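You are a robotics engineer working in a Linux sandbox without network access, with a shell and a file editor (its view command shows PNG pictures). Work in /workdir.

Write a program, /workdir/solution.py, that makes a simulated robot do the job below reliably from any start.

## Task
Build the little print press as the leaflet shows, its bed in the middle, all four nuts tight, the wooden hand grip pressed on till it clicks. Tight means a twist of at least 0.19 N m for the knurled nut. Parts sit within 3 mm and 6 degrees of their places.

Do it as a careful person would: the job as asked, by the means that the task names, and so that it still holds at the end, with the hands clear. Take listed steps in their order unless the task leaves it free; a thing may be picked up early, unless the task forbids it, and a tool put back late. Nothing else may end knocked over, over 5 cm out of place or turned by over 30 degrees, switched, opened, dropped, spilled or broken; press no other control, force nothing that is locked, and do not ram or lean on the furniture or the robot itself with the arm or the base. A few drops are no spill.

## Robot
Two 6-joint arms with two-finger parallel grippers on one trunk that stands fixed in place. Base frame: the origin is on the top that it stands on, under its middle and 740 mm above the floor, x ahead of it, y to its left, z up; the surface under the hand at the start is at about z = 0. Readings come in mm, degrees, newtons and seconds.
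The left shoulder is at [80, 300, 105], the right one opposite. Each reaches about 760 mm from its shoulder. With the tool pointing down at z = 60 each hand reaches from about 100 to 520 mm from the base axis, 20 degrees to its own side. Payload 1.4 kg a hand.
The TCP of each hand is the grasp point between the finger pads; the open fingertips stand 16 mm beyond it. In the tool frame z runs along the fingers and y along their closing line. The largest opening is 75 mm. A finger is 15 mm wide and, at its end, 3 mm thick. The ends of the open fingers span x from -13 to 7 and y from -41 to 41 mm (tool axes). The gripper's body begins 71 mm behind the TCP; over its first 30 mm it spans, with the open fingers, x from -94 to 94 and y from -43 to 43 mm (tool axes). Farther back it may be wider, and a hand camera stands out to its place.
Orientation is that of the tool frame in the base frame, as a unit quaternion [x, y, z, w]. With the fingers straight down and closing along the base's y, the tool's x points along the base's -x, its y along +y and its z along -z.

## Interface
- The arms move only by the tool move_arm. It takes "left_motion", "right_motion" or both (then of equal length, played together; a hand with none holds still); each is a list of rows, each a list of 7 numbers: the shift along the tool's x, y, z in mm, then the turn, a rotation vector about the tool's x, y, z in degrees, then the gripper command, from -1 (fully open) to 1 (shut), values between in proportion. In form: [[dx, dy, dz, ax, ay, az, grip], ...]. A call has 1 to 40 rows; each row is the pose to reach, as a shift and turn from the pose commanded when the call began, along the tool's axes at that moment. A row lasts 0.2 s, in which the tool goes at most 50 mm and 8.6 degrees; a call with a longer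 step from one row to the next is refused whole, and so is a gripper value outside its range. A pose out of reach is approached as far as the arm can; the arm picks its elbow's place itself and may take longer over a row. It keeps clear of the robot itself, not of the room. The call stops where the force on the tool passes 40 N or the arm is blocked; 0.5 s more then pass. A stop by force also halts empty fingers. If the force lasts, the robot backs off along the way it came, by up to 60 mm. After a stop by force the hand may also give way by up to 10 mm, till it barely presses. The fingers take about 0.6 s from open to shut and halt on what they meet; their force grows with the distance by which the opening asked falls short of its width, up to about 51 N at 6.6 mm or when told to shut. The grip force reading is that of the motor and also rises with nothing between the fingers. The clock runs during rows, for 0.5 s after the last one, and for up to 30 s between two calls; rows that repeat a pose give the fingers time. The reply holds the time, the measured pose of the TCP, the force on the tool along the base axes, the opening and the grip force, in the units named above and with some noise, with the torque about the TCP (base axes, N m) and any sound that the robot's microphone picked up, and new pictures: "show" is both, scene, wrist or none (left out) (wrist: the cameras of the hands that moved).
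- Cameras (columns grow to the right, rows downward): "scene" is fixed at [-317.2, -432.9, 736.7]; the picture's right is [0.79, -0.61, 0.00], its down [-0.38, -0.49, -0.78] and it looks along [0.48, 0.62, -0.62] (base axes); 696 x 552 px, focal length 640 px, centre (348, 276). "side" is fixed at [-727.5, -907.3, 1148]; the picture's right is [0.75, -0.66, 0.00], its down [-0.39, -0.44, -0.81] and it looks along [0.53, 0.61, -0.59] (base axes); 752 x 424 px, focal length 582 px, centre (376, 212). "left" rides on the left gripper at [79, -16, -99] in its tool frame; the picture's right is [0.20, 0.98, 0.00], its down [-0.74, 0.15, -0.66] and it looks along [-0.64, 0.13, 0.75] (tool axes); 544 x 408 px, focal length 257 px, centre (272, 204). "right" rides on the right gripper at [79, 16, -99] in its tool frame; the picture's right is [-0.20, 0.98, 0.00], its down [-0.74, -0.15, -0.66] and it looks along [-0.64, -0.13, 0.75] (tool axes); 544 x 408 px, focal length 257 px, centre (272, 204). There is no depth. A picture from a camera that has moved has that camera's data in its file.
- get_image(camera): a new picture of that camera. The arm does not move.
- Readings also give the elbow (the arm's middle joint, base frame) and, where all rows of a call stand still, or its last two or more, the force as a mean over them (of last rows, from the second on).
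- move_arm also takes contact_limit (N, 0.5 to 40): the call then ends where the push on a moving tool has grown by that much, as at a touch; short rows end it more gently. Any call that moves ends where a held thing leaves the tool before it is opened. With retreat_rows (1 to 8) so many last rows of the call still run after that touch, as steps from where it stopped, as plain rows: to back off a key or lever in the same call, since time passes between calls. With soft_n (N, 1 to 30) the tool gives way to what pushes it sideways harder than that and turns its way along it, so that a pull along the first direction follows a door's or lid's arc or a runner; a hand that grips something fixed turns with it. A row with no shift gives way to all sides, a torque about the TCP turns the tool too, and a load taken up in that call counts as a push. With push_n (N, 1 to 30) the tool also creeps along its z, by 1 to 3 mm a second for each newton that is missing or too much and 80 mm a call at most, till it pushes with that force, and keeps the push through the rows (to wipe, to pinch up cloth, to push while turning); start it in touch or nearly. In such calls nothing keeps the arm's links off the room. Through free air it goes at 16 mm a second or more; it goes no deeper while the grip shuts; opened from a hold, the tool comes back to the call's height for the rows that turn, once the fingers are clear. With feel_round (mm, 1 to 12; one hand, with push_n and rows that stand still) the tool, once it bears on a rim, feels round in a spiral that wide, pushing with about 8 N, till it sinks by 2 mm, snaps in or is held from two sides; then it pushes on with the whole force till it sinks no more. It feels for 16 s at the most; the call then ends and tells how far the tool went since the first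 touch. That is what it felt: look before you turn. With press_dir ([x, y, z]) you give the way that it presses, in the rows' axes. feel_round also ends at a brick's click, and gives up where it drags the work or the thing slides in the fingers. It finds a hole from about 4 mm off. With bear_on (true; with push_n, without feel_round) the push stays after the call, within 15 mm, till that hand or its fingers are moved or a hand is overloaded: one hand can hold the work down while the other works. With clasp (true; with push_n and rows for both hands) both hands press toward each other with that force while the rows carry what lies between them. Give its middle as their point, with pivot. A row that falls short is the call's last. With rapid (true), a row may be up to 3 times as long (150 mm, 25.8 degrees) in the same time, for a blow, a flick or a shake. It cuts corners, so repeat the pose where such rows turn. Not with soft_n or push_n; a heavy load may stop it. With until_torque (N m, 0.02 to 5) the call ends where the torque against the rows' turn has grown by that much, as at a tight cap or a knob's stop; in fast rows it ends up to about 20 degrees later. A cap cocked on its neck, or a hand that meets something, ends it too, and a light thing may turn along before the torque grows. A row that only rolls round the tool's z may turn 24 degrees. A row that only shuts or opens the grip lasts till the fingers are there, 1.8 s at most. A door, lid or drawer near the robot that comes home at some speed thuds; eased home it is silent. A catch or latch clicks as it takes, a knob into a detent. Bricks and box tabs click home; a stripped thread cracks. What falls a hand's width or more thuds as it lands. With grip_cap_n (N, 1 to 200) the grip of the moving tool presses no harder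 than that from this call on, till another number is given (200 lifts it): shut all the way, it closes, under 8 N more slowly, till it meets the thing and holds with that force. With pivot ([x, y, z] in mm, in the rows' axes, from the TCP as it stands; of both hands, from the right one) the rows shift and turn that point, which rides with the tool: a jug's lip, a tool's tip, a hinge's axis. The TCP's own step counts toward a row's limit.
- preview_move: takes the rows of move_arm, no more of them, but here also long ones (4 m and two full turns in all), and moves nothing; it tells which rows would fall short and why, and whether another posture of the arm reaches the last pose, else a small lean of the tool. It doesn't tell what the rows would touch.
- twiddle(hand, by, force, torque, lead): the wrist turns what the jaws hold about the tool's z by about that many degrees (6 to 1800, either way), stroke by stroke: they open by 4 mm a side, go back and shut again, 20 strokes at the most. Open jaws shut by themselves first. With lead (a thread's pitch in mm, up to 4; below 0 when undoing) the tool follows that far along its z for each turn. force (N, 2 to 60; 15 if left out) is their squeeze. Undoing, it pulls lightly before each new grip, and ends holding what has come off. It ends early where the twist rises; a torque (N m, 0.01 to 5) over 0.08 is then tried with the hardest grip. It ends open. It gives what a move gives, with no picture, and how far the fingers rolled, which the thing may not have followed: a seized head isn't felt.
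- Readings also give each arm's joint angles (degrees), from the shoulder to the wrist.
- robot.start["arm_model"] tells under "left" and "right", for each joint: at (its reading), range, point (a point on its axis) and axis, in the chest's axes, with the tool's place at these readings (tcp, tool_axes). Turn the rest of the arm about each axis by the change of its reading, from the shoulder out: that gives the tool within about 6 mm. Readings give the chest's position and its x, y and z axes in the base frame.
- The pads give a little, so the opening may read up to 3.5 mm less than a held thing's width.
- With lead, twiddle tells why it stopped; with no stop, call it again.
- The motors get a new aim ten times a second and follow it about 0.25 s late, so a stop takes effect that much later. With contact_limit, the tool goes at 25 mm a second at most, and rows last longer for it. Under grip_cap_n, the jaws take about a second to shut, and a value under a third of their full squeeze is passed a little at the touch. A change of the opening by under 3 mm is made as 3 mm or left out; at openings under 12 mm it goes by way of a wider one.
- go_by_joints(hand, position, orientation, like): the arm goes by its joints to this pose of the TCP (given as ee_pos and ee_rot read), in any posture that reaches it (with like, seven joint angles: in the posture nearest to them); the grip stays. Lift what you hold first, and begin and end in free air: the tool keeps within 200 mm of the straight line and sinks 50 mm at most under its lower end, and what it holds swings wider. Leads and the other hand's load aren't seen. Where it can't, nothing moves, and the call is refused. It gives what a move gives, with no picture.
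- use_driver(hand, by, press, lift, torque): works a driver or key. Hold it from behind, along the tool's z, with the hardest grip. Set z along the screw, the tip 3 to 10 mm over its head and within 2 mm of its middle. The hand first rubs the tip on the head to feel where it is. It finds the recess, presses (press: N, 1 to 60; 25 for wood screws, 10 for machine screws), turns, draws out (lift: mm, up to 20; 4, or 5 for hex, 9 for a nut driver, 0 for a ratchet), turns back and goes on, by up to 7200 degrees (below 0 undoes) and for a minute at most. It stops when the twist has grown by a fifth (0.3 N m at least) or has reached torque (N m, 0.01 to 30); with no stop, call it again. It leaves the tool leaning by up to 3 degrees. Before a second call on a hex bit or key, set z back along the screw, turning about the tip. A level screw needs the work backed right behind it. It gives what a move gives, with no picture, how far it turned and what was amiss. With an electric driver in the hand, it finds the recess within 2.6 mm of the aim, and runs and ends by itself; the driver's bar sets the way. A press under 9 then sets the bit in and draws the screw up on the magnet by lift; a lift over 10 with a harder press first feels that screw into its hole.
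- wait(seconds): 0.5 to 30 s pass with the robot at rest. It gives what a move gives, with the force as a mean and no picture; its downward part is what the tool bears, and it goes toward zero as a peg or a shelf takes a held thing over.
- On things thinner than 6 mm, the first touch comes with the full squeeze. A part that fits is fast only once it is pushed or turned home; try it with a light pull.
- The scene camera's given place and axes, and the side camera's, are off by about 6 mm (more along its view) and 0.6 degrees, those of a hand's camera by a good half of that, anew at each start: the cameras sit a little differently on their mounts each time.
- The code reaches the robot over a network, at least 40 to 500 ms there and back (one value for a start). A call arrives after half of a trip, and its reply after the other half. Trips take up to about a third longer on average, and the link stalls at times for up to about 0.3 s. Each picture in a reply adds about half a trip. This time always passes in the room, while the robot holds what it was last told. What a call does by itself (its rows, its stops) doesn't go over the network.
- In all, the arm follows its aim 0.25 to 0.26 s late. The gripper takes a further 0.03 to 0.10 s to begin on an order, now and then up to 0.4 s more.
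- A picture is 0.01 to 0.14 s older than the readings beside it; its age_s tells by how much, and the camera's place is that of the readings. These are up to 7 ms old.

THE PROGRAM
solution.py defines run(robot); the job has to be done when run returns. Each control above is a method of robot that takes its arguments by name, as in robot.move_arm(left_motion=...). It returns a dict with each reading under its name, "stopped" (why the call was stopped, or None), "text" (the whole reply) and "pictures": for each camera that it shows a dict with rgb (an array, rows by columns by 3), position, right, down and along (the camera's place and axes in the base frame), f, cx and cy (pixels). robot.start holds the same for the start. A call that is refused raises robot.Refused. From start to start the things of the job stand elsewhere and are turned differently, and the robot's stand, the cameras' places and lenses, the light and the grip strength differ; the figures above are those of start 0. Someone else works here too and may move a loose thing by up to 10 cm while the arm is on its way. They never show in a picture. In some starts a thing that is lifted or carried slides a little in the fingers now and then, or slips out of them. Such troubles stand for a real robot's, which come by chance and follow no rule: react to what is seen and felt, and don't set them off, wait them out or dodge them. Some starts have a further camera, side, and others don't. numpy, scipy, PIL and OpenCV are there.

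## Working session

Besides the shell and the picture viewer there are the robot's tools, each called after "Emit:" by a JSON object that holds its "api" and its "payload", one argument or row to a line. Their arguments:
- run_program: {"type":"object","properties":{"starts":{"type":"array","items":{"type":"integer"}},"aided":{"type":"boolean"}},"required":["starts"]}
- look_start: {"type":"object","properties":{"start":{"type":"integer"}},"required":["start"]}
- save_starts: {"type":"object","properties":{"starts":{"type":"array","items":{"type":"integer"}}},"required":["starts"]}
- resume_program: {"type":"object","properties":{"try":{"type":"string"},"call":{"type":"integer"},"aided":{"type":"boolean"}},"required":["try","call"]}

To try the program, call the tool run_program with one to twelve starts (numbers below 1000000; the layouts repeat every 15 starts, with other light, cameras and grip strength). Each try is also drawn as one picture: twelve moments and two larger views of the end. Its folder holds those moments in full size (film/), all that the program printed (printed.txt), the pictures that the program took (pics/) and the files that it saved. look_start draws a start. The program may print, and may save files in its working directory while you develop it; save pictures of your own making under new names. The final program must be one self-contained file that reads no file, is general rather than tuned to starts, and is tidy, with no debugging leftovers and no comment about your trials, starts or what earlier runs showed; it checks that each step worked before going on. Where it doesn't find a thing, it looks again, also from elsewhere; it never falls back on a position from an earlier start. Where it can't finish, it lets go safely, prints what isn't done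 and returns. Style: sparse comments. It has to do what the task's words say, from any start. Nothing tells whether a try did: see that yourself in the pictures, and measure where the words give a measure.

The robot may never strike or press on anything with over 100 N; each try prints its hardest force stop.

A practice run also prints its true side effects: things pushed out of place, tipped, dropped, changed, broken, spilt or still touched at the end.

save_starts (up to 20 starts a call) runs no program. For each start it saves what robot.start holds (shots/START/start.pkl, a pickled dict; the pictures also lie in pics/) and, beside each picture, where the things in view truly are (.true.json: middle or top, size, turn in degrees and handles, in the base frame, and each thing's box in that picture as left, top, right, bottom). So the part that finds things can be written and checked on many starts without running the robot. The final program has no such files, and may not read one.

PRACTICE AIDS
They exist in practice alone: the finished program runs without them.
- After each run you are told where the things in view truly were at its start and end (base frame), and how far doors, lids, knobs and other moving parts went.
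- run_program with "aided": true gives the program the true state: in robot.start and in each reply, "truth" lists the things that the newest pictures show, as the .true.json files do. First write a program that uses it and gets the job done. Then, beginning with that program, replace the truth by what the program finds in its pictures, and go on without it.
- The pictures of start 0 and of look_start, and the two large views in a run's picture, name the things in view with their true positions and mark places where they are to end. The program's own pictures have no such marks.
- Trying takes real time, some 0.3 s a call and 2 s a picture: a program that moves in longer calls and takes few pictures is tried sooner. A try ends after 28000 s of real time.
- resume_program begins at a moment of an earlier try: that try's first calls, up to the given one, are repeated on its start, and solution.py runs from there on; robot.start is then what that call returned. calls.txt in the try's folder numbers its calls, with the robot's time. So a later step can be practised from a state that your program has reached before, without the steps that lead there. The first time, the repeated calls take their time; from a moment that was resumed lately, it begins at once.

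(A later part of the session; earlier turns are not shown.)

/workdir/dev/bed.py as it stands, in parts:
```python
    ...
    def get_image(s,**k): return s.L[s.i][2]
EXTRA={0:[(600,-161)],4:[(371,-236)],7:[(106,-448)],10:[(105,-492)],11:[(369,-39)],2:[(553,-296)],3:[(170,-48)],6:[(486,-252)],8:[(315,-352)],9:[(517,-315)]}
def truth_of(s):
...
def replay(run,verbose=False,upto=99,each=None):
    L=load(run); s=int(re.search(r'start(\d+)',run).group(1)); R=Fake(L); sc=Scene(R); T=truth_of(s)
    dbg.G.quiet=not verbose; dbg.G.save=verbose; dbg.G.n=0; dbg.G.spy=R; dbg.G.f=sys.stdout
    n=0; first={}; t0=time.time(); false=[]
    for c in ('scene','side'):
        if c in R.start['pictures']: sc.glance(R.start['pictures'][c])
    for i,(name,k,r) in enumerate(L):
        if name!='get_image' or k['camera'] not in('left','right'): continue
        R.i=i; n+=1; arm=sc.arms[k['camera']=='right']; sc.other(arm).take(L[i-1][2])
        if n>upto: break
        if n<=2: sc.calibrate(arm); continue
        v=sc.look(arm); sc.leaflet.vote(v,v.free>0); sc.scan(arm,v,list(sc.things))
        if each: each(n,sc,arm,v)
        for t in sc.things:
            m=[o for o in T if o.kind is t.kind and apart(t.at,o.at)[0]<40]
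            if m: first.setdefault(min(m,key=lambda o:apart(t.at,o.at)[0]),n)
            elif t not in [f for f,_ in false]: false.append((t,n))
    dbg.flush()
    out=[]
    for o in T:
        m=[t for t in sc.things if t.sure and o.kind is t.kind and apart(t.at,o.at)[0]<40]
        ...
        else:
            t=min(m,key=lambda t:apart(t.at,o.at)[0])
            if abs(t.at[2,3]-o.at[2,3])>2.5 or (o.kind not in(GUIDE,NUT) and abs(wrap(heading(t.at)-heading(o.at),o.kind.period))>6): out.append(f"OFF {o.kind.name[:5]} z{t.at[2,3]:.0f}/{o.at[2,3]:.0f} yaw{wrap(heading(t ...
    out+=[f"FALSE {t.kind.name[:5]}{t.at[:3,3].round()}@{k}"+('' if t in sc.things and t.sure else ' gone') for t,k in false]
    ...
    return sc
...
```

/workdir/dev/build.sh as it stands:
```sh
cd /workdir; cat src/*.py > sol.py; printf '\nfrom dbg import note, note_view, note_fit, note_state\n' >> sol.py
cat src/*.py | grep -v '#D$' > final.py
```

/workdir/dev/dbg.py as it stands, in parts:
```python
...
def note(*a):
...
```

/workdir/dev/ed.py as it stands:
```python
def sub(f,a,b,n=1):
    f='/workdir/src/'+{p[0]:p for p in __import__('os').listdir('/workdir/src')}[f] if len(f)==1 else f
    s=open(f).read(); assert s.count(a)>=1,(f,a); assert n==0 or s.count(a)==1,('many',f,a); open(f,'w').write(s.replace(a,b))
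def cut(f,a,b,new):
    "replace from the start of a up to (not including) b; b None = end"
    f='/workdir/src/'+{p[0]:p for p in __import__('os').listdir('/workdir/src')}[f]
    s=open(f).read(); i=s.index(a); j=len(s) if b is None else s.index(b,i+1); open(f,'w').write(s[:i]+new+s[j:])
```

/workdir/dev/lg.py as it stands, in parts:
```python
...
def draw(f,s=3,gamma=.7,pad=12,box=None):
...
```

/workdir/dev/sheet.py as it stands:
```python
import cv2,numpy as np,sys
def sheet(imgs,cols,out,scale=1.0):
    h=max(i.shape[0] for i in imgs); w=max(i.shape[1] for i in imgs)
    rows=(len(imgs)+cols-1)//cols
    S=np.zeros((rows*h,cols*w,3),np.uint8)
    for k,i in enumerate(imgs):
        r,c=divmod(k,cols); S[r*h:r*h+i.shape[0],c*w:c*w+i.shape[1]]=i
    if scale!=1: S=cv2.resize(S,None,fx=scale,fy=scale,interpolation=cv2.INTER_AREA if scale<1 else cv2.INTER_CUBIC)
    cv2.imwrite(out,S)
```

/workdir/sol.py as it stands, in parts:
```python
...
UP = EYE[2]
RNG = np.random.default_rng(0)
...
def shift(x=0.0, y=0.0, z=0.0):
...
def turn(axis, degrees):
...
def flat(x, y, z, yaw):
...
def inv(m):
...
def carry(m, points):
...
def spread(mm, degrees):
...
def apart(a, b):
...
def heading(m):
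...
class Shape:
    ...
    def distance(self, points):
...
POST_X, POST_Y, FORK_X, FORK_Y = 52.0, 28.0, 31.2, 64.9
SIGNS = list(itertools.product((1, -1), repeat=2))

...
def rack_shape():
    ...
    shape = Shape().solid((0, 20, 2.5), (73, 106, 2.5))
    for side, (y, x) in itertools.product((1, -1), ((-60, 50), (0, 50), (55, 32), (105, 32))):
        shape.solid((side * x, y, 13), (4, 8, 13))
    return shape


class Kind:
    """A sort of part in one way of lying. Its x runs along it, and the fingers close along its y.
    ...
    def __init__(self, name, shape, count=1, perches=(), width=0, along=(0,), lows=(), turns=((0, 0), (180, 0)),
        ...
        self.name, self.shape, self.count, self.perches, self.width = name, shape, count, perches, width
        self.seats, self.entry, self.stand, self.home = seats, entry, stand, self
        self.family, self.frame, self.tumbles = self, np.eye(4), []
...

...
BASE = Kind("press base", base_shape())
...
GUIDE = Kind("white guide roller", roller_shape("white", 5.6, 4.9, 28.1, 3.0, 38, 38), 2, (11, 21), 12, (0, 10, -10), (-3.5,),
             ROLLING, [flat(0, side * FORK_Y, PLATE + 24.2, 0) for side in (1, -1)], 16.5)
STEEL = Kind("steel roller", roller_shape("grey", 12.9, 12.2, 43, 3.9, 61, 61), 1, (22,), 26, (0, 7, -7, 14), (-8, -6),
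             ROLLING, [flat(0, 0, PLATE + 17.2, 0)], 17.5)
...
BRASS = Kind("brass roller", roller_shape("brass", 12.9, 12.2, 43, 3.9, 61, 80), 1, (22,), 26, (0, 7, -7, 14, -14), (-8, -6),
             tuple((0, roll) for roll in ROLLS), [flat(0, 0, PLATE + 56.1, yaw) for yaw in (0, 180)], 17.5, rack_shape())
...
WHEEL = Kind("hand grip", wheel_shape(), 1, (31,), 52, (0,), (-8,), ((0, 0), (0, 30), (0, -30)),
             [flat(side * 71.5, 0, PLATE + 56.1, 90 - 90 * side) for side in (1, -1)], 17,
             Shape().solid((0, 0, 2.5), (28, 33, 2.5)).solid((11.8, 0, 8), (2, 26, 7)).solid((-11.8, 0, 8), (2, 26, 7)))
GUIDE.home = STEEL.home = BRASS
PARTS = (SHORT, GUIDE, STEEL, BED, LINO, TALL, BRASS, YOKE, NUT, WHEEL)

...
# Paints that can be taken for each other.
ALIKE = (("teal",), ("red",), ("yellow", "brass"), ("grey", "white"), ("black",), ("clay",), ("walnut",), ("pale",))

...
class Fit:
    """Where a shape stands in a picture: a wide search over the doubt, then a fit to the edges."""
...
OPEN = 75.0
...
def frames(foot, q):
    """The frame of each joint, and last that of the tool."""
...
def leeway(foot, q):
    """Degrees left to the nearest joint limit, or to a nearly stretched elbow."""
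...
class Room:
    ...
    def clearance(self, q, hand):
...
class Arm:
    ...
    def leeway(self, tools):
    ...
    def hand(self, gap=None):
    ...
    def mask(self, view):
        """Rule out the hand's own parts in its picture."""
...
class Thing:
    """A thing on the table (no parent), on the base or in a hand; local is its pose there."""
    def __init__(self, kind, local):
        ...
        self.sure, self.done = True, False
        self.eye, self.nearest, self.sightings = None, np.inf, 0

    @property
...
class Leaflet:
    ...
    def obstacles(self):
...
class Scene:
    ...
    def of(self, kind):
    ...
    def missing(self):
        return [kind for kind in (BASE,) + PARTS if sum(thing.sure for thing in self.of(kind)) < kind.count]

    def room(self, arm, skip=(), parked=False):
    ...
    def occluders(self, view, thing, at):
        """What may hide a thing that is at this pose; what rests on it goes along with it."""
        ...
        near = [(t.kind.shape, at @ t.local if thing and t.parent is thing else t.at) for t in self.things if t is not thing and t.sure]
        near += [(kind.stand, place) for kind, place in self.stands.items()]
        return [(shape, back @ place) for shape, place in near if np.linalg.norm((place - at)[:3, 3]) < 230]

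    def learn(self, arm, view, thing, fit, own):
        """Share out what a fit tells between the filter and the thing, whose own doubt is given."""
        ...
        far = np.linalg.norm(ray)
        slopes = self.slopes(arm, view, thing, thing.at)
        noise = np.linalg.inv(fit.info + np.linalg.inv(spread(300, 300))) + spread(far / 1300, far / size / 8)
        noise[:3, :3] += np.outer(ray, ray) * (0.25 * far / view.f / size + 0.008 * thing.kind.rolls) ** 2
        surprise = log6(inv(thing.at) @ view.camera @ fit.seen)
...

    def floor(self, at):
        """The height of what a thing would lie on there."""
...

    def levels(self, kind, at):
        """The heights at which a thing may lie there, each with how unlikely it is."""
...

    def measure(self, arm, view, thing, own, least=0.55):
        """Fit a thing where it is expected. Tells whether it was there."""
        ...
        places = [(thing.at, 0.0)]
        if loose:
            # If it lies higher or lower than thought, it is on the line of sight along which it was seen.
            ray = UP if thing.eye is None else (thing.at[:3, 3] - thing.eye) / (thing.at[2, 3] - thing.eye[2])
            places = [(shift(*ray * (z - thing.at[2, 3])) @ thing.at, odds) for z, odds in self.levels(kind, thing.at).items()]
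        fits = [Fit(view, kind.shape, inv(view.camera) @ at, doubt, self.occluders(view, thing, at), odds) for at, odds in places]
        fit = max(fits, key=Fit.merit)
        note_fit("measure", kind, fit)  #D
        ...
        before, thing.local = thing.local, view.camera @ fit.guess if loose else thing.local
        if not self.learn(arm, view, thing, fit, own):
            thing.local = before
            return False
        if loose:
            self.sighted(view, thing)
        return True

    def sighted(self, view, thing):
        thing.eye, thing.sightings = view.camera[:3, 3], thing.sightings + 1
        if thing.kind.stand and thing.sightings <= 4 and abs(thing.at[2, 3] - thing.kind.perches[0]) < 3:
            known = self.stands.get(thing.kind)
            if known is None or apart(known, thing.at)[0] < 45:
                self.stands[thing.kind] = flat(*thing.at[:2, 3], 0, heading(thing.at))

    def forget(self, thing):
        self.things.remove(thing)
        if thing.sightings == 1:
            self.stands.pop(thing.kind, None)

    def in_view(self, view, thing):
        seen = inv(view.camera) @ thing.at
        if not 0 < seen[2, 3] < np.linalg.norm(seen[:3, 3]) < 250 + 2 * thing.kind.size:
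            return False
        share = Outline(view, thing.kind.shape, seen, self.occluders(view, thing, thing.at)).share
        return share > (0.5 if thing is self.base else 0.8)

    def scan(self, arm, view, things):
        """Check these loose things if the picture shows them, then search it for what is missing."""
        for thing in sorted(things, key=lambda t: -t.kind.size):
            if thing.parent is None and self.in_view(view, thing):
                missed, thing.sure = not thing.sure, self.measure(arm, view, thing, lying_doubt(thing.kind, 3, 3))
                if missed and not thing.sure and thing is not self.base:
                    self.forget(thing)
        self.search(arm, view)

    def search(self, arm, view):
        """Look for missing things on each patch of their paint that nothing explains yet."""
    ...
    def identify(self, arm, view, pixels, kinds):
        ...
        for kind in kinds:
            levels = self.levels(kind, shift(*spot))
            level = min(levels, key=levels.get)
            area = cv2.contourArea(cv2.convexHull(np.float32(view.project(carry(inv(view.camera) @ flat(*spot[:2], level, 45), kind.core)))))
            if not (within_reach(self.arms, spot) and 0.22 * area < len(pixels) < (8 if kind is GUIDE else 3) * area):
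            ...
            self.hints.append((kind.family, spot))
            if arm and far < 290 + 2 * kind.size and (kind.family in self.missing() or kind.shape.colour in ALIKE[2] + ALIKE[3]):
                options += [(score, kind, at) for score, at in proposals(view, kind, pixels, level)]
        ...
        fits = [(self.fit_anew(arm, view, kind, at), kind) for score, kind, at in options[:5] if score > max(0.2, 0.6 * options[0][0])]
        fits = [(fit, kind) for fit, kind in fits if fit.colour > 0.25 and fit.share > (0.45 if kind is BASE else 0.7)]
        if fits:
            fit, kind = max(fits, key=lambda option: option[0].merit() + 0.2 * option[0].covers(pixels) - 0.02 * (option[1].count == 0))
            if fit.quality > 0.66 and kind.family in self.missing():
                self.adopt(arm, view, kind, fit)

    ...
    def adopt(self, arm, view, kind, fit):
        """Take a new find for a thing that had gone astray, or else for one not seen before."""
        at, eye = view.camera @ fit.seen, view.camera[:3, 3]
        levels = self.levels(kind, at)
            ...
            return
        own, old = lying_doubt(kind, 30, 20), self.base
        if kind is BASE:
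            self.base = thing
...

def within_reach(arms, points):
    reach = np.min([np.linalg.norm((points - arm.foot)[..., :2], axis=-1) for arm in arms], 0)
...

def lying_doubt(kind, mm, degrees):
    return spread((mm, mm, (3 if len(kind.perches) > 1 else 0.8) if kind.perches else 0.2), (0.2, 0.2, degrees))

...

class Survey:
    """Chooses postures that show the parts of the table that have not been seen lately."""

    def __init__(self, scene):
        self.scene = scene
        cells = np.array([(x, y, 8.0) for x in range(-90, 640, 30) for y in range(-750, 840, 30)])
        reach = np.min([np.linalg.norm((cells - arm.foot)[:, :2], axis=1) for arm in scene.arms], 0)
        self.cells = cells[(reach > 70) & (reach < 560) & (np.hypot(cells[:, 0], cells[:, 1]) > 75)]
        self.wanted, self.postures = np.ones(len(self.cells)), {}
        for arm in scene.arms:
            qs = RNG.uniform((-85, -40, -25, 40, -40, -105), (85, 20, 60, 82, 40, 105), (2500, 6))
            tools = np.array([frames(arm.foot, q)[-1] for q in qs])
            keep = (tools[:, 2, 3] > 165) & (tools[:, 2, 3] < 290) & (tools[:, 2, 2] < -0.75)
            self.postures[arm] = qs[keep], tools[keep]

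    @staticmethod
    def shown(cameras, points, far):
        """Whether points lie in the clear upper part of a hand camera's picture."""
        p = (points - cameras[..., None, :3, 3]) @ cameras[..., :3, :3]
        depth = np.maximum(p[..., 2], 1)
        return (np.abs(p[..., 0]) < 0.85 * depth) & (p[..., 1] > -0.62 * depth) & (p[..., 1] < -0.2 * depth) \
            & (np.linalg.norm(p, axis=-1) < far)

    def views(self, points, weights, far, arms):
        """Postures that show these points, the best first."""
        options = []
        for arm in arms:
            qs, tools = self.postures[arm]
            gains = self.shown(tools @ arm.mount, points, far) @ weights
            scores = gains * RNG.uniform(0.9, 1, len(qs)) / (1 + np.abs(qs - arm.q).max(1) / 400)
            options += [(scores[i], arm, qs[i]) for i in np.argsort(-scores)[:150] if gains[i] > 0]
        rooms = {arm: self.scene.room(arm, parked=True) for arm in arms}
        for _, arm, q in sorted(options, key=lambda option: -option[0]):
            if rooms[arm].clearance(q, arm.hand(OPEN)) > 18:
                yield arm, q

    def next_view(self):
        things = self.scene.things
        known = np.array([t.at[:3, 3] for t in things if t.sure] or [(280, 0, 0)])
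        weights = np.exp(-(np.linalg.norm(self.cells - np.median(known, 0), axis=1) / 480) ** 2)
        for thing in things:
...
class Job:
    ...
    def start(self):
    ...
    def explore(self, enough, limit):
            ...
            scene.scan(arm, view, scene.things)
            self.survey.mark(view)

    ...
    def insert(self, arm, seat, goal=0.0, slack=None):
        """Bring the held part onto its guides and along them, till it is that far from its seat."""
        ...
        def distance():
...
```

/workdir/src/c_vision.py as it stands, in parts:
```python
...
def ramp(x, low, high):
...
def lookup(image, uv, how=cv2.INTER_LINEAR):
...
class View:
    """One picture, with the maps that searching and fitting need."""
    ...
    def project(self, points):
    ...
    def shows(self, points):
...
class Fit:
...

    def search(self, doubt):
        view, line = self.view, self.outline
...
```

```bash
cd /workdir; sed -i 's/9:\[(517,-315)\]/9:[(517,-315)],5:[(486,-150)]/' dev/bed.py; python dev/bed.py -v 024_start32 18 > /tmp/o.txt; grep -E "view|steel|lino|found" /tmp/o.txt | cut -c7-110 | grep -v learn | head -70; cat > dev/bv.py <<'E'
import sys,cv2; sys.path.insert(0,'/workdir/dev')
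from sheet import sheet
ns=sys.argv[1].split(','); sc=float(sys.argv[2]); ims=[]
for n in ns:
    im=cv2.imread(f'/workdir/v/views/{int(n):03d}.jpg')[250:]; cv2.putText(im,n,(5,30),0,1,(0,255,0),2); ims.append(im)
sheet(ims,2 if len(ims)<7 else 3,'/workdir/v/a.png',sc)
E
```

```text
view 1 left tcp [397.8 297.1 132.1] gap 75.00 q [ -0.  25. -17.  83.  -0.  -1.]
view 2 right tcp [ 399.4 -297.3  131.3] gap 75.00 q [  0.  25. -17.  82.   0.   0.]
view 3 right tcp [175.  -19.9 174.1] gap 75.00 q [64.  2.  1. 71.  3. 11.]
found short bearing block [129.4  120.42  -0.  ] 10.53 
found short bearing block [320.1  -95.96   0.01] 173.88 
found tall bearing block [301.74 131.52  -0.01] -2.29 
   anew lino block q 0.62 c 0.36 s 1.00 [278.2 -32.4   0.9] yaw 99.7 far 313
   anew lino block q 0.68 c 0.55 s 1.00 [287.2 -43.3   8.2] yaw 9.4 far 310
found lino block [292.86 -40.76   0.05] 9.25 
   anew lino block q 0.96 c 0.99 s 0.89 [157.3 190.4   0.6] yaw 56.3 far 389
found press base [340.2   19.28  -0.04] 99.41 
view 4 left tcp [306.9 155.9 181.3] gap 75.00 q [-35.   3.  -1.  77.   8.  -2.]
found yoke [515.56 287.42   0.  ] 42.20 
   anew steel roller q 0.42 c 0.04 s 0.51 [ 343.4 -140.4   12. ] yaw 13.9 far 435
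   anew steel roller q 0.62 c 0.07 s 0.30 [ 347.4 -157.9   19.7] yaw 0.3 far 445
found bed [369.1  318.75  13.2 ] 90.05 
view 5 left tcp [219.66 291.73 181.75] gap 75.00 q [-12. -28.  21.  80.   4.  19.]
found tall bearing block [244.2  311.28  -0.03] 146.32 
   anew lino block q 1.00 c 1.00 s 0.35 [172.8 189.7  -8.3] yaw 53.0 far 301
   anew lino block q 0.85 c 1.00 s 0.35 [172.7 189.8  -8. ] yaw 53.6 far 301
   anew lino block q 0.84 c 0.89 s 0.31 [171.  205.7 -10.1] yaw 143.2 far 296
view 6 left tcp [316.54 303.63 163.55] gap 75.00 q [-26.  -1.  17.  81.  27.  79.]
found yoke [216.96 415.02   0.03] 126.65 
view 7 left tcp [389.57 370.37 169.78] gap 75.00 q [  4.  15. -12.  77.  21. -18.]
view 8 right tcp [ 193.78 -225.78  166.58] gap 75.00 q [ 18. -38.  31.  77.  23. -56.]
found brass roller [ 286.56 -210.39   22.24] -88.94 
   anew steel roller q 0.87 c 0.53 s 0.44 [ 224.1 -215.1   27. ] yaw 91.0 far 236
   anew steel roller q 0.51 c 0.37 s 0.41 [ 301.7 -249.7   29.7] yaw 90.5 far 257
   anew steel roller q 0.24 c 0.14 s 0.92 [ 323.4 -227.1   21.2] yaw 97.5 far 284
   anew lino block q 0.39 c 0.40 s 0.57 [ 325.1 -233.2    6.9] yaw 55.2 far 293
found white guide roller [ 327.02 -229.46   11.84] 87.17 
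   anew lino block q 0.00 c 0.00 s 0.00 [ 383.4 -201.6   -4.3] yaw 101.1 far 349
view 9 right tcp [ 235.65 -271.85  164.84] gap 75.00 q [ 26. -27.  27.  76.  -7. -46.]
   anew steel roller q 0.65 c 0.30 s 0.73 [ 225.9 -211.7   22.1] yaw 91.1 far 268
   anew lino block q 0.21 c 0.15 s 0.69 [ 244.9 -217.6    3.9] yaw 86.3 far 286
   anew lino block q 0.42 c 0.37 s 0.73 [ 372.6 -206.7    5.5] yaw 98.5 far 346
view 10 right tcp [ 319.78 -137.3   201.02] gap 75.00 q [ 30.   4.  -8.  77.  10. -20.]
   anew steel roller q 0.49 c 0.83 s 0.34 [155.4 173.5   7.7] yaw 50.2 far 476
   anew steel roller q 0.41 c 0.83 s 0.37 [153.4 179.3   4.3] yaw 45.9 far 482
view 11 left tcp [ 32.78 447.51 189.35] gap 75.00 q [ 84. -33.  24.  82.   5.  44.]
view 12 left tcp [424.78 209.36 185.35] gap 75.00 q [-17.  19. -21.  74.   5.   3.]
view 13 left tcp [179.24 184.44 166.91] gap 75.00 q [-17. -26.  29.  80. -16. -45.]
   anew lino block q 1.00 c 1.00 s 1.00 [174.4 190.7  -5.5] yaw 54.4 far 286
view 14 left tcp [105.91  71.44 184.63] gap 75.00 q [-48. -12.  23.  81. -31. -77.]
   anew lino block q 0.99 c 0.98 s 0.72 [169.7 193.3  -0.2] yaw 53.7 far 348
   anew lino block q 0.79 c 0.71 s 0.72 [153.  190.9  -0.3] yaw 143.8 far 343
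found nut [153.17 179.88  -0.  ] 0.05 
view 15 right tcp [ 398.13 -224.16  166.15] gap 75.00 q [ 13. -11.  21.  40.   6. -27.]
found nut [ 548.97 -298.67    0.  ] 0.08 
view 16 left tcp [256.12 405.76 179.22] gap 75.00 q [ 40. -27.  27.  61. -13.  -7.]
view 17 right tcp [ 335.93 -418.27  168.06] gap 75.00 q [-17.   2.   3.  70. -14.   8.]
found nut [ 414.94 -304.17    0.01] 0.07 
found nut [ 306.26 -470.8     0.01] 0.08 
view 18 right tcp [ 224.53 -336.47  178.77] gap 75.00 q [-18. -26.  21.  79.  10. -17.]
   anew lino block q 0.61 c 0.64 s 0.30 [ 225.8 -220.9    5.6] yaw 90.7 far 289
   anew steel roller q 0.46 c 0.61 s 0.42 [ 215.6 -232.2   28.3] yaw 81.2 far 262
   anew lino block q 0.68 c -0.02 s 0.69 [ 240.  -272.3    7.7] yaw 0.5 far 279
   anew lino block q 0.26 c 0.53 s 0.22 [ 223.9 -238.1    2. ] yaw 72.3 far 286
   anew lino block q 0.61 c 0.28 s 0.80 [ 370.1 -223.5   11.1] yaw 101.1 far 362
found hand grip [ 241.58 -370.19   31.2 ] -88.89 
art32 18 views 14s last 18 MISS nut[ 414. -490.]; MISS lino [174. 189.]; MISS steel[ 225. -215.]; FALSE 
```

```bash
cd /workdir; cat > /tmp/t.py <<'E'
import sys; sys.path[:0]=['/workdir/dev']
from bed import *
ims=[]
def each(n,sc,arm,v):
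    br=[t for t in sc.of(BRASS)]
    if not br: return
    th=Thing(STEEL,br[0].at@shift(0,-60,0))
    seen=inv(v.camera)@th.at
    if not 0<seen[2,3]<np.linalg.norm(seen[:3,3])<430: return
    f=Fit(v,STEEL.shape,seen,spread((3,3,2),(1,1,2)),[o for o in sc.occluders(v,th,th.at) if o[0] is not STEEL.shape])
    if f.share<.4: return
    im=draw(f,3,pad=14); cv2.putText(im,'%d q%.2f c%.2f s%.2f'%(n,f.quality,f.colour,f.share),(2,14),0,.5,(255,0,0),1); ims.append(im)
for s in (32,33,36,37,38,39): replay(f'024_start{s}',each=each)
ims=[cv2.copyMakeBorder(i[:300,:380],0,300-i[:300].shape[0],0,380-i[:,:380].shape[1],0) for i in ims]
sheet(ims[:16],4,'/workdir/v/a.png',.9)
E
python /tmp/t.py >/dev/null
```

```text
(no output)
```

View /workdir/v/a.png

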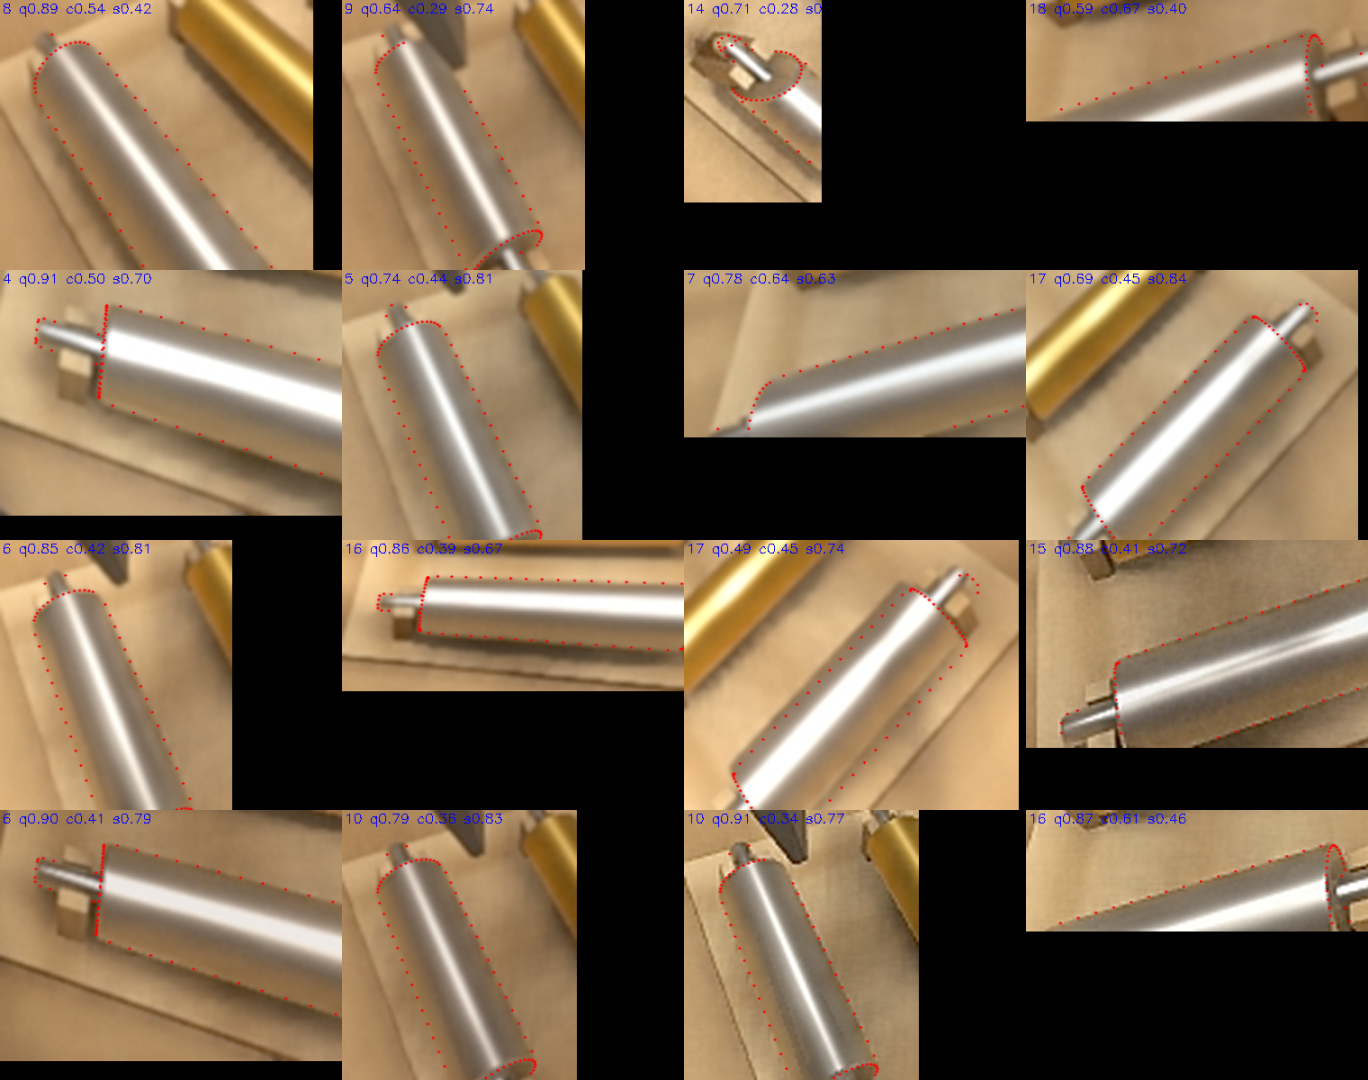

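```bash
cd /workdir; cat > /tmp/e3.py <<'E'
import sys; sys.path.insert(0,'/workdir/dev')
from ed import *
sub('f','''        self.eye, self.nearest, self.sightings = None, np.inf, 0
''','''        self.eye, self.nearest, self.evidence = None, np.inf, 0.0
''')
sub('f','''if sum(thing.sure for thing in self.of(kind)) < kind.count]''','''if sum(t.sure and t.evidence > 0.8 for t in self.of(kind)) < kind.count]''')
sub('f','''        near += [(kind.stand, place) for kind, place in self.stands.items()]
''','''        near += [(kind.stand, place) for kind, place in self.stands.items() if kind is WHEEL]
''')
cut('f','''        if loose:
            self.sighted''','    def in_view','''        if thing.parent is None:
            self.sighted(view, thing, fit)
        return True

    def sighted(self, view, thing, fit):
        kind, thing.eye = thing.kind, view.camera[:3, 3]
        thing.evidence += fit.quality * min(1, fit.share + 0.2)
        if kind.stand and abs(thing.at[2, 3] - kind.perches[0]) < 3 and apart(self.stands.get(kind, thing.at), thing.at)[0] < 45:
            self.stands[kind] = flat(*thing.at[:2, 3], 0, heading(thing.at))
            if kind is BRASS and not self.of(STEEL):
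                # The steel roller is hard to tell from the wood that it mirrors: check the next cradle for it.
                self.things.append(Thing(STEEL, thing.at @ shift(y=CRADLES[0][0])))
                self.things[-1].sure = False

    def forget(self, thing):
        self.things.remove(thing)
        if thing.evidence <= 1:
            self.stands.pop(thing.kind, None)

''')
sub('f','''        return share > (0.5 if thing is self.base else 0.8)''','''        return share > (0.5 if thing is self.base else 0.72)''')
cut('f','    def scan(self','    def search(self','''    def scan(self, arm, view, things):
        """Check these loose things if the picture shows them, then search it for what is missing."""
        for thing in sorted(things, key=lambda t: -t.kind.size):
            if thing.parent is None and self.in_view(view, thing):
                missed, thing.sure = not thing.sure, self.measure(arm, view, thing, lying_doubt(thing.kind, 3, 3))
                if not thing.sure and (missed or 0 < thing.evidence < 0.8) and thing is not self.base:
                    self.forget(thing)
        self.search(arm, view)

''')
sub('f','''            if fit.quality > 0.66 and kind.family in self.missing():
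''','''            if fit.quality > 0.64 + max(0, 0.8 - fit.share) * (kind is not BASE) and kind.family in self.missing():
''')
sub('f','''fit.share > (0.45 if kind is BASE else 0.7)]''','''fit.share > (0.45 if kind is BASE else 0.6)]''')
cut('f','''        if not self.learn(arm, view, thing, fit, own):
            self.base = old''','def within_reach','''        if not self.learn(arm, view, thing, fit, own):
            self.base = old
        elif kind is BASE and old:
            self.base, old.sure = old, True
            old.local = min((thing.local @ m for m, _ in BASE.turns), key=lambda m: apart(m, old.local)[1])
            self.doubt[-6:], self.doubt[:, -6:] = 0, 0
            self.doubt[-6:, -6:] = lying_doubt(BASE, 3, 2)
            self.sighted(view, old, fit)
        else:
            for ghost in clash:
                if not ghost.sure and ghost is not self.base:
                    self.forget(ghost)
            kin = self.of(kind.family)
            if len(kin) == kind.family.count:
                self.forget(min((t for t in kin if not t.sure or t.evidence <= 0.8), key=lambda t: (t.sure, apart(t.at, thing.at)[0])))
            self.things.append(thing)
            self.sighted(view, thing, fit)
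            thing.nearest = np.linalg.norm(fit.seen[:3, 3])
            note("found", kind.name, thing.at[:3, 3], heading(thing.at), "tumbled" * (kind.count == 0))  #D


''')
sub('b','''ALIKE = (("teal",), ("red",), ("yellow", "brass"), ("grey", "white"), ("black",), ("clay",), ("walnut",), ("pale",))''',
'''ALIKE = (("black",), ("teal",), ("red",), ("yellow", "brass"), ("grey", "white"), ("clay",), ("walnut",), ("pale",))''')
sub('f','''            if arm and far < 290 + 2 * kind.size and (kind.family in self.missing() or kind.shape.colour in ALIKE[2] + ALIKE[3]):''','''            if arm and far < 290 + 2 * kind.size:''')
sub('b','''((-60, 50), (0, 50), (55, 32), (105, 32))):''','''CRADLES):''')
sub('b','''SIGNS = list(''','''CRADLES = ((-60, 50), (0, 50), (55, 32), (105, 32))
SIGNS = list(''')
cut('g','class Survey:',None,'''class Survey:
    """Chooses postures that show the parts of the table that have not been seen lately."""

    def __init__(self, scene):
        self.scene = scene
        cells = np.array([(x, y, 8.0) for x in range(-90, 700, 25) for y in range(-900, 901, 25)])
        self.cells = cells[within_reach(scene.arms, cells) & (scene.trunk[0].distance(cells) > 12)]
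        self.wanted, self.postures, self.clear = np.ones(len(self.cells)), {}, {}
        for arm in scene.arms:
            qs = RNG.uniform((-105, -45, -25, 40, -60, -108), (105, 25, 65, 82, 60, 108), (3500, 6))
            tools = np.array([frames(arm.foot, q)[-1] for q in qs])
            keep = (tools[:, 2, 3] > 150) & (tools[:, 2, 3] < 280) & (tools[:, 2, 2] < -0.65) & (arm.leeway(tools) > 5)
            self.postures[arm] = qs[keep], tools[keep] @ arm.mount
            view = View(scene.robot.start["pictures"][arm.side])
            view.camera = arm.at @ arm.mount
            arm.mask(view)
            self.clear[arm] = view, cv2.erode(view.free, np.ones((55, 55)), borderValue=0)

    def shown(self, arm, cameras):
        """For each camera pose, which cells lie near enough, well clear of the fingers and not behind the robot."""
        view, clear = self.clear[arm]
        eyes = np.float32(cameras[:, None, :3, 3])
        points = (np.float32(self.cells) - eyes) @ np.float32(cameras[:, :3, :3])
        return (lookup(clear, view.project(points), cv2.INTER_NEAREST) > 0) & ((points ** 2).sum(2) < 325 ** 2)

    def next_view(self):
        scene = self.scene

        def around(point, radius):
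            return np.exp(-(np.linalg.norm(self.cells - point, axis=1) / radius) ** 2)

        missing = scene.missing()
        weights = around(np.median([t.at[:3, 3] for t in scene.things if t.sure] or [(280, 0, 0)], 0), 430)
        weights += 15 * np.max([around(spot, 35) for kind, spot in scene.hints if kind in missing] + [0 * weights], 0)
        for thing in scene.things:
            if not thing.sure or thing.evidence <= 0.8:
                weights += 15 * around(thing.at[:3, 3], 35) + 2 * around(thing.at[:3, 3], 110) * (not thing.sure)
        for shape, at in scene.leaflet.obstacles():
            weights *= shape.distance(carry(inv(at), self.cells)) > 0
        options = []
        for arm in scene.arms:
            qs, cameras = self.postures[arm]
            scores = self.shown(arm, cameras) @ (weights * self.wanted) * RNG.uniform(0.9, 1, len(qs))
            scores /= 1 + np.abs(qs - arm.q).max(1) / 400
            options += [(scores[i], arm, qs[i]) for i in np.argsort(-scores)[:150]]
        rooms = {arm: scene.room(arm, parked=True) for arm in scene.arms}
        for _, arm, q in sorted(options, key=lambda option: -option[0]):
            if rooms[arm].clearance(q, arm.hand(OPEN)) > 18:
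                return arm, q
        return None

    def mark(self, arm, view):
        shown = self.shown(arm, view.camera[None])[0]
        clear = view.shows(carry(inv(view.camera), self.cells))
        self.wanted[shown] *= np.where(clear[shown], 0.12, 0.4)

    def start_over(self):
        self.wanted[:], self.scene.hints = 1, []
''')
sub('h','self.survey.mark(view)','self.survey.mark(arm, view)')
E
python /tmp/e3.py && sh dev/build.sh && sed -i 's/n{t.sightings}/e{t.evidence:.1f}/' dev/bed.py && (python dev/bed.py 024_start32 024_start33 024_start34 024_start35 024_start36 & python dev/bed.py 024_start37 024_start38 024_start39 024_start41; wait)
```

```text
024_start37 18 views 15s last 18 MISS nut[ 548. -423.]
024_start32 18 views 16s last 18 
024_start38 18 views 16s last 15 MISS nut[ 148. -348.]; MISS tall [175. 435.]
024_start33 18 views 16s last 14 OFF white z16/21 yaw1 e5.1; MISS yoke[169. 438.]
024_start39 18 views 13s last 16 OFF brass z22/22 yaw-179 e2.2; MISS nut[ 160. -432.]; OFF white z8/21 yaw-1 e3.2
024_start34 18 views 13s last 15 MISS nut[ 72. -50.]
024_start35 18 views 11s last 17 MISS nut[ 179. -348.]; OFF white z17/11 yaw7 e2.3
024_start41 18 views 13s last 16 
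024_start36 18 views 11s last 11 OFF steel z18/22 yaw-4 e2.2; MISS tall [154. 366.]; OFF white z12/21 yaw-0 e3.0; MISS yoke[ 79. 445.]
```

```bash
cd /workdir; cat > /tmp/e4.py <<'E'
import sys; sys.path.insert(0,'/workdir/dev')
from ed import *
cut('f','    def levels(self','    def measure(self','''    def places(self, kind, at, eye):
        """Poses on the line of sight from eye at which a thing would be borne, each with how unlikely it is."""
        def on(level):
            return shift(*(at[:3, 3] - eye) * (level - at[2, 3]) / (at[2, 3] - eye[2])) @ at

        lying = on(kind.rise if kind is BASE else self.floor(at) + kind.rise)
        if kind.home not in self.stands:
            return [(on(z), 0.0) for z in kind.perches] + [(lying, 0.07 * bool(kind.perches))]
        perched = on(kind.perches[-1])
        x, y = (inv(self.stands[kind.home]) @ perched)[:2, 3]
        off = np.hypot(x / 2, np.abs(np.subtract(kind.slots, y)).min())
        if off > 25 or abs(perched[2, 3] - lying[2, 3]) < 1:
            return [(lying, 0.0)]
        return [(perched, 0.1 * ramp(off, 5, 14)), (lying, 0.08 * ramp(-off, -12, -4))]

''')
cut('f','''        if loose:
            # If it lies''','''        fits = [Fit(view''','''        if loose:
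            places = self.places(kind, thing.at, thing.at[:3, 3] + UP if thing.eye is None else thing.eye)
            if kind in (BRASS, WHEEL):
                places += [(at @ turn(2, 180), odds + 0.03) for at, odds in places[:1]]
''')
sub('f','''        slopes = self.slopes(arm, view, thing, thing.at)
        doubt = slopes @ self.doubt @ slopes.T + own + spread(0.4, 0.4)
        places''','''        places''')
sub('f','''        fits = [Fit(view, kind.shape, inv(view.camera) @ at, doubt, self.occluders(view, thing, at), odds) for at, odds in places]
''','''        fits = []
        for at, odds in places:
            slopes = self.slopes(arm, view, thing, at)
            doubt = slopes @ self.doubt @ slopes.T + own + spread(0.4, 0.4)
            fits.append(Fit(view, kind.shape, inv(view.camera) @ at, doubt, self.occluders(view, thing, at), odds))
''')
sub('f','''            levels = self.levels(kind, shift(*spot))
            level = min(levels, key=levels.get)
''','''            level = min(self.places(kind, shift(*spot), view.camera[:3, 3]), key=lambda place: place[1])[0][2, 3]
''')
cut('f','''        at, eye = view.camera @ fit.seen''','''        clash = ''','''        seen = view.camera @ fit.seen
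        at, _ = min(self.places(kind, seen, view.camera[:3, 3]), key=lambda place: apart(place[0], seen)[0] + 100 * place[1])
        thing = Thing(kind, flat(*at[:3, 3], heading(at)))
''')
sub('f','''(3 if len(kind.perches) > 1 else 0.8) if kind.perches else 0.2''','''0.7 if kind.perches else 0.2''')
sub('f','''        own, old = lying_doubt(kind, 30, 20), self.base
''','''        own, old = lying_doubt(kind, 30, 20) + spread((0, 0, 4 * (kind is GUIDE)), 0), self.base
''')
sub('f','''shift(y=CRADLES[0][0])''','''shift(y=STEEL.slots[0])''')
sub('b','''self.seats, self.entry, self.stand, self.home = seats, entry, stand, self''','''self.seats, self.entry, self.stand, self.home, self.slots = seats, entry, stand, self, (0,)''')
sub('b','''CRADLES = ((-60, 50), (0, 50), (55, 32), (105, 32))
''','')
sub('b','''CRADLES):''','''((-60, 50), (0, 50), (55, 32), (105, 32))):''')
sub('b','''GUIDE.home = STEEL.home = BRASS
''','''GUIDE.home, GUIDE.slots = BRASS, (55, 105)
STEEL.home, STEEL.slots = BRASS, (-60,)
''')
E
python /tmp/e4.py && sh dev/build.sh &&  (python dev/bed.py 024_start32 024_start33 024_start34 024_start35 024_start36 & python dev/bed.py 024_start37 024_start38 024_start39 024_start41; wait)
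```

```text
024_start32 18 views 12s last 18 
024_start37 18 views 12s last 18 MISS nut[ 548. -423.]
024_start38 18 views 13s last 15 MISS nut[ 148. -348.]; MISS tall [175. 435.]
024_start33 18 views 14s last 14 MISS yoke[169. 438.]
024_start39 18 views 12s last 16 MISS nut[ 160. -432.]
024_start34 18 views 14s last 15 MISS nut[ 72. -50.]; FALSE steel[332. -66.  18.]@4 gone
024_start41 18 views 13s last 16 
024_start35 18 views 12s last 17 MISS nut[ 179. -348.]
024_start36 18 views 14s last 11 MISS tall [154. 366.]; MISS yoke[ 79. 445.]
```

```bash
cd /workdir
grep -h "inspect" runs/017_start*/out.txt runs/015_start*/out.txt | cut -d']' -f2- | sed 's/  */ /g; s/bearing block//; s/inspect//' | cut -c1-75 | paste - - | head -24; grep -c peck runs/017_start*/out.txt
```

```text
  short  True [-0.7 -0.6 0.01] [ 0.09 -0.11 -0.46]	  short  True [ 0.54 -0.05 0.24] [1.32 0.02 0.22]
  white guide roller True [ 1.14 -0.39 0.1 ] [0. 0.41 0.16]	  white guide roller True [ 0.36 -0.51 0.38] [0. 0.06 0.14]
  steel roller True [0.23 0.17 0.22] [-0. -0.22 -0.33]	  bed True [-0.92 0.6 0.39] [ 0.59 -0.01 0.34]
  lino block True [ 0.85 -0.06 -0.3 ] [0.14 0.01 0.27]	  tall  True [-0.46 -0.16 -0.23] [ 0.09 0.14 -0.1 ]
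  tall  True [ 0.22 -0.04 0.27] [ 0.27 0.07 -0.24]	  brass roller True [-0.91 0.8 0.45] [ 0. -0.87 -0.53]
  yoke True [-0.35 0.86 -0.29] [ 0.17 -0.24 -0.17]	  yoke True [-0.41 -0.35 0.1 ] [-0.11 -0.43 -0.15]
  short  True [-0.55 -0.5 -0.13] [ 0. 0.01 -0.18]	  short  True [-0.26 0.52 -0.27] [0.58 0.03 0.41]
  white guide roller True [ 0.99 -0.48 0.25] [ 0. 0.18 -0.05]	  white guide roller True [0.67 0.38 0.25] [-0. 0.08 0.01]
  steel roller True [ 0.64 -0.5 0.63] [-0. -0.21 -0.48]	  bed True [-0.27 -0.34 0.72] [ 0.71 -0.16 -0.12]
  lino block True [ 0.26 -0.59 -0.64] [ 0.01 0.05 -0.01]	  tall  True [-0.61 -0.36 -0.22] [0.09 0.17 0.18]
  tall  True [0.34 0.76 0.15] [ 0.37 0.13 -0.19]	  brass roller True [-1.12 0.22 0.42] [ 0. -0.66 -0.1 ]
  yoke True [-0.23 0.04 -0.51] [ 0.6 -0.23 0.15]	  yoke True [-0.29 0.33 0.17] [-0.25 -0.07 0.2 ]
  short  True [-0.35 0.73 -0.42] [0.04 0.01 0.19]	  short  True [0.38 0.05 0.36] [0.51 0.25 0.29]
  white guide roller True [-0.22 0.16 -0.33] [0. 0.11 0.23]	  white guide roller True [ 0.68 -0.1 0.42] [-0. 0.24 0.6 ]
  steel roller True [ 0.24 -0.71 0.29] [-0. -0.28 -0.73]	  bed True [ 0.23 -0.38 0.75] [0.64 0.08 0.25]
  short  True [-0.5 -0.08 -0.11] [ 0.78 -0.2 -0.26]	  short  True [ 0.45 -0.83 0.43] [-0.47 -0.08 -0.17]
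  white guide roller True [0.7 0.35 0.32] [0. 0.12 0.02]	  white guide roller True [-0.06 0.26 -0.03] [-0. -0.01 0.1 ]
  steel roller True [-0.43 -0.15 -0.16] [-0. -0.23 0.25]	  bed True [ 0.61 -0.2 2.11] [0.12 0.29 0.15]
  lino block True [ 0.99 -0.39 -0.83] [-0.02 -0.12 0.46]	  tall  True [-0.11 0.78 -0.08] [ 0.02 -0.19 0.07]
  tall  True [-0.18 0.59 -0.14] [-0.07 -0.17 -0.03]	  brass roller True [-0.46 -1. 0.57] [ 0. 0.16 -0.12]
  yoke True [-0.87 0.37 0.46] [-0.7 0.13 0.08]	
runs/017_start18/out.txt:29
runs/017_start3/out.txt:13
```

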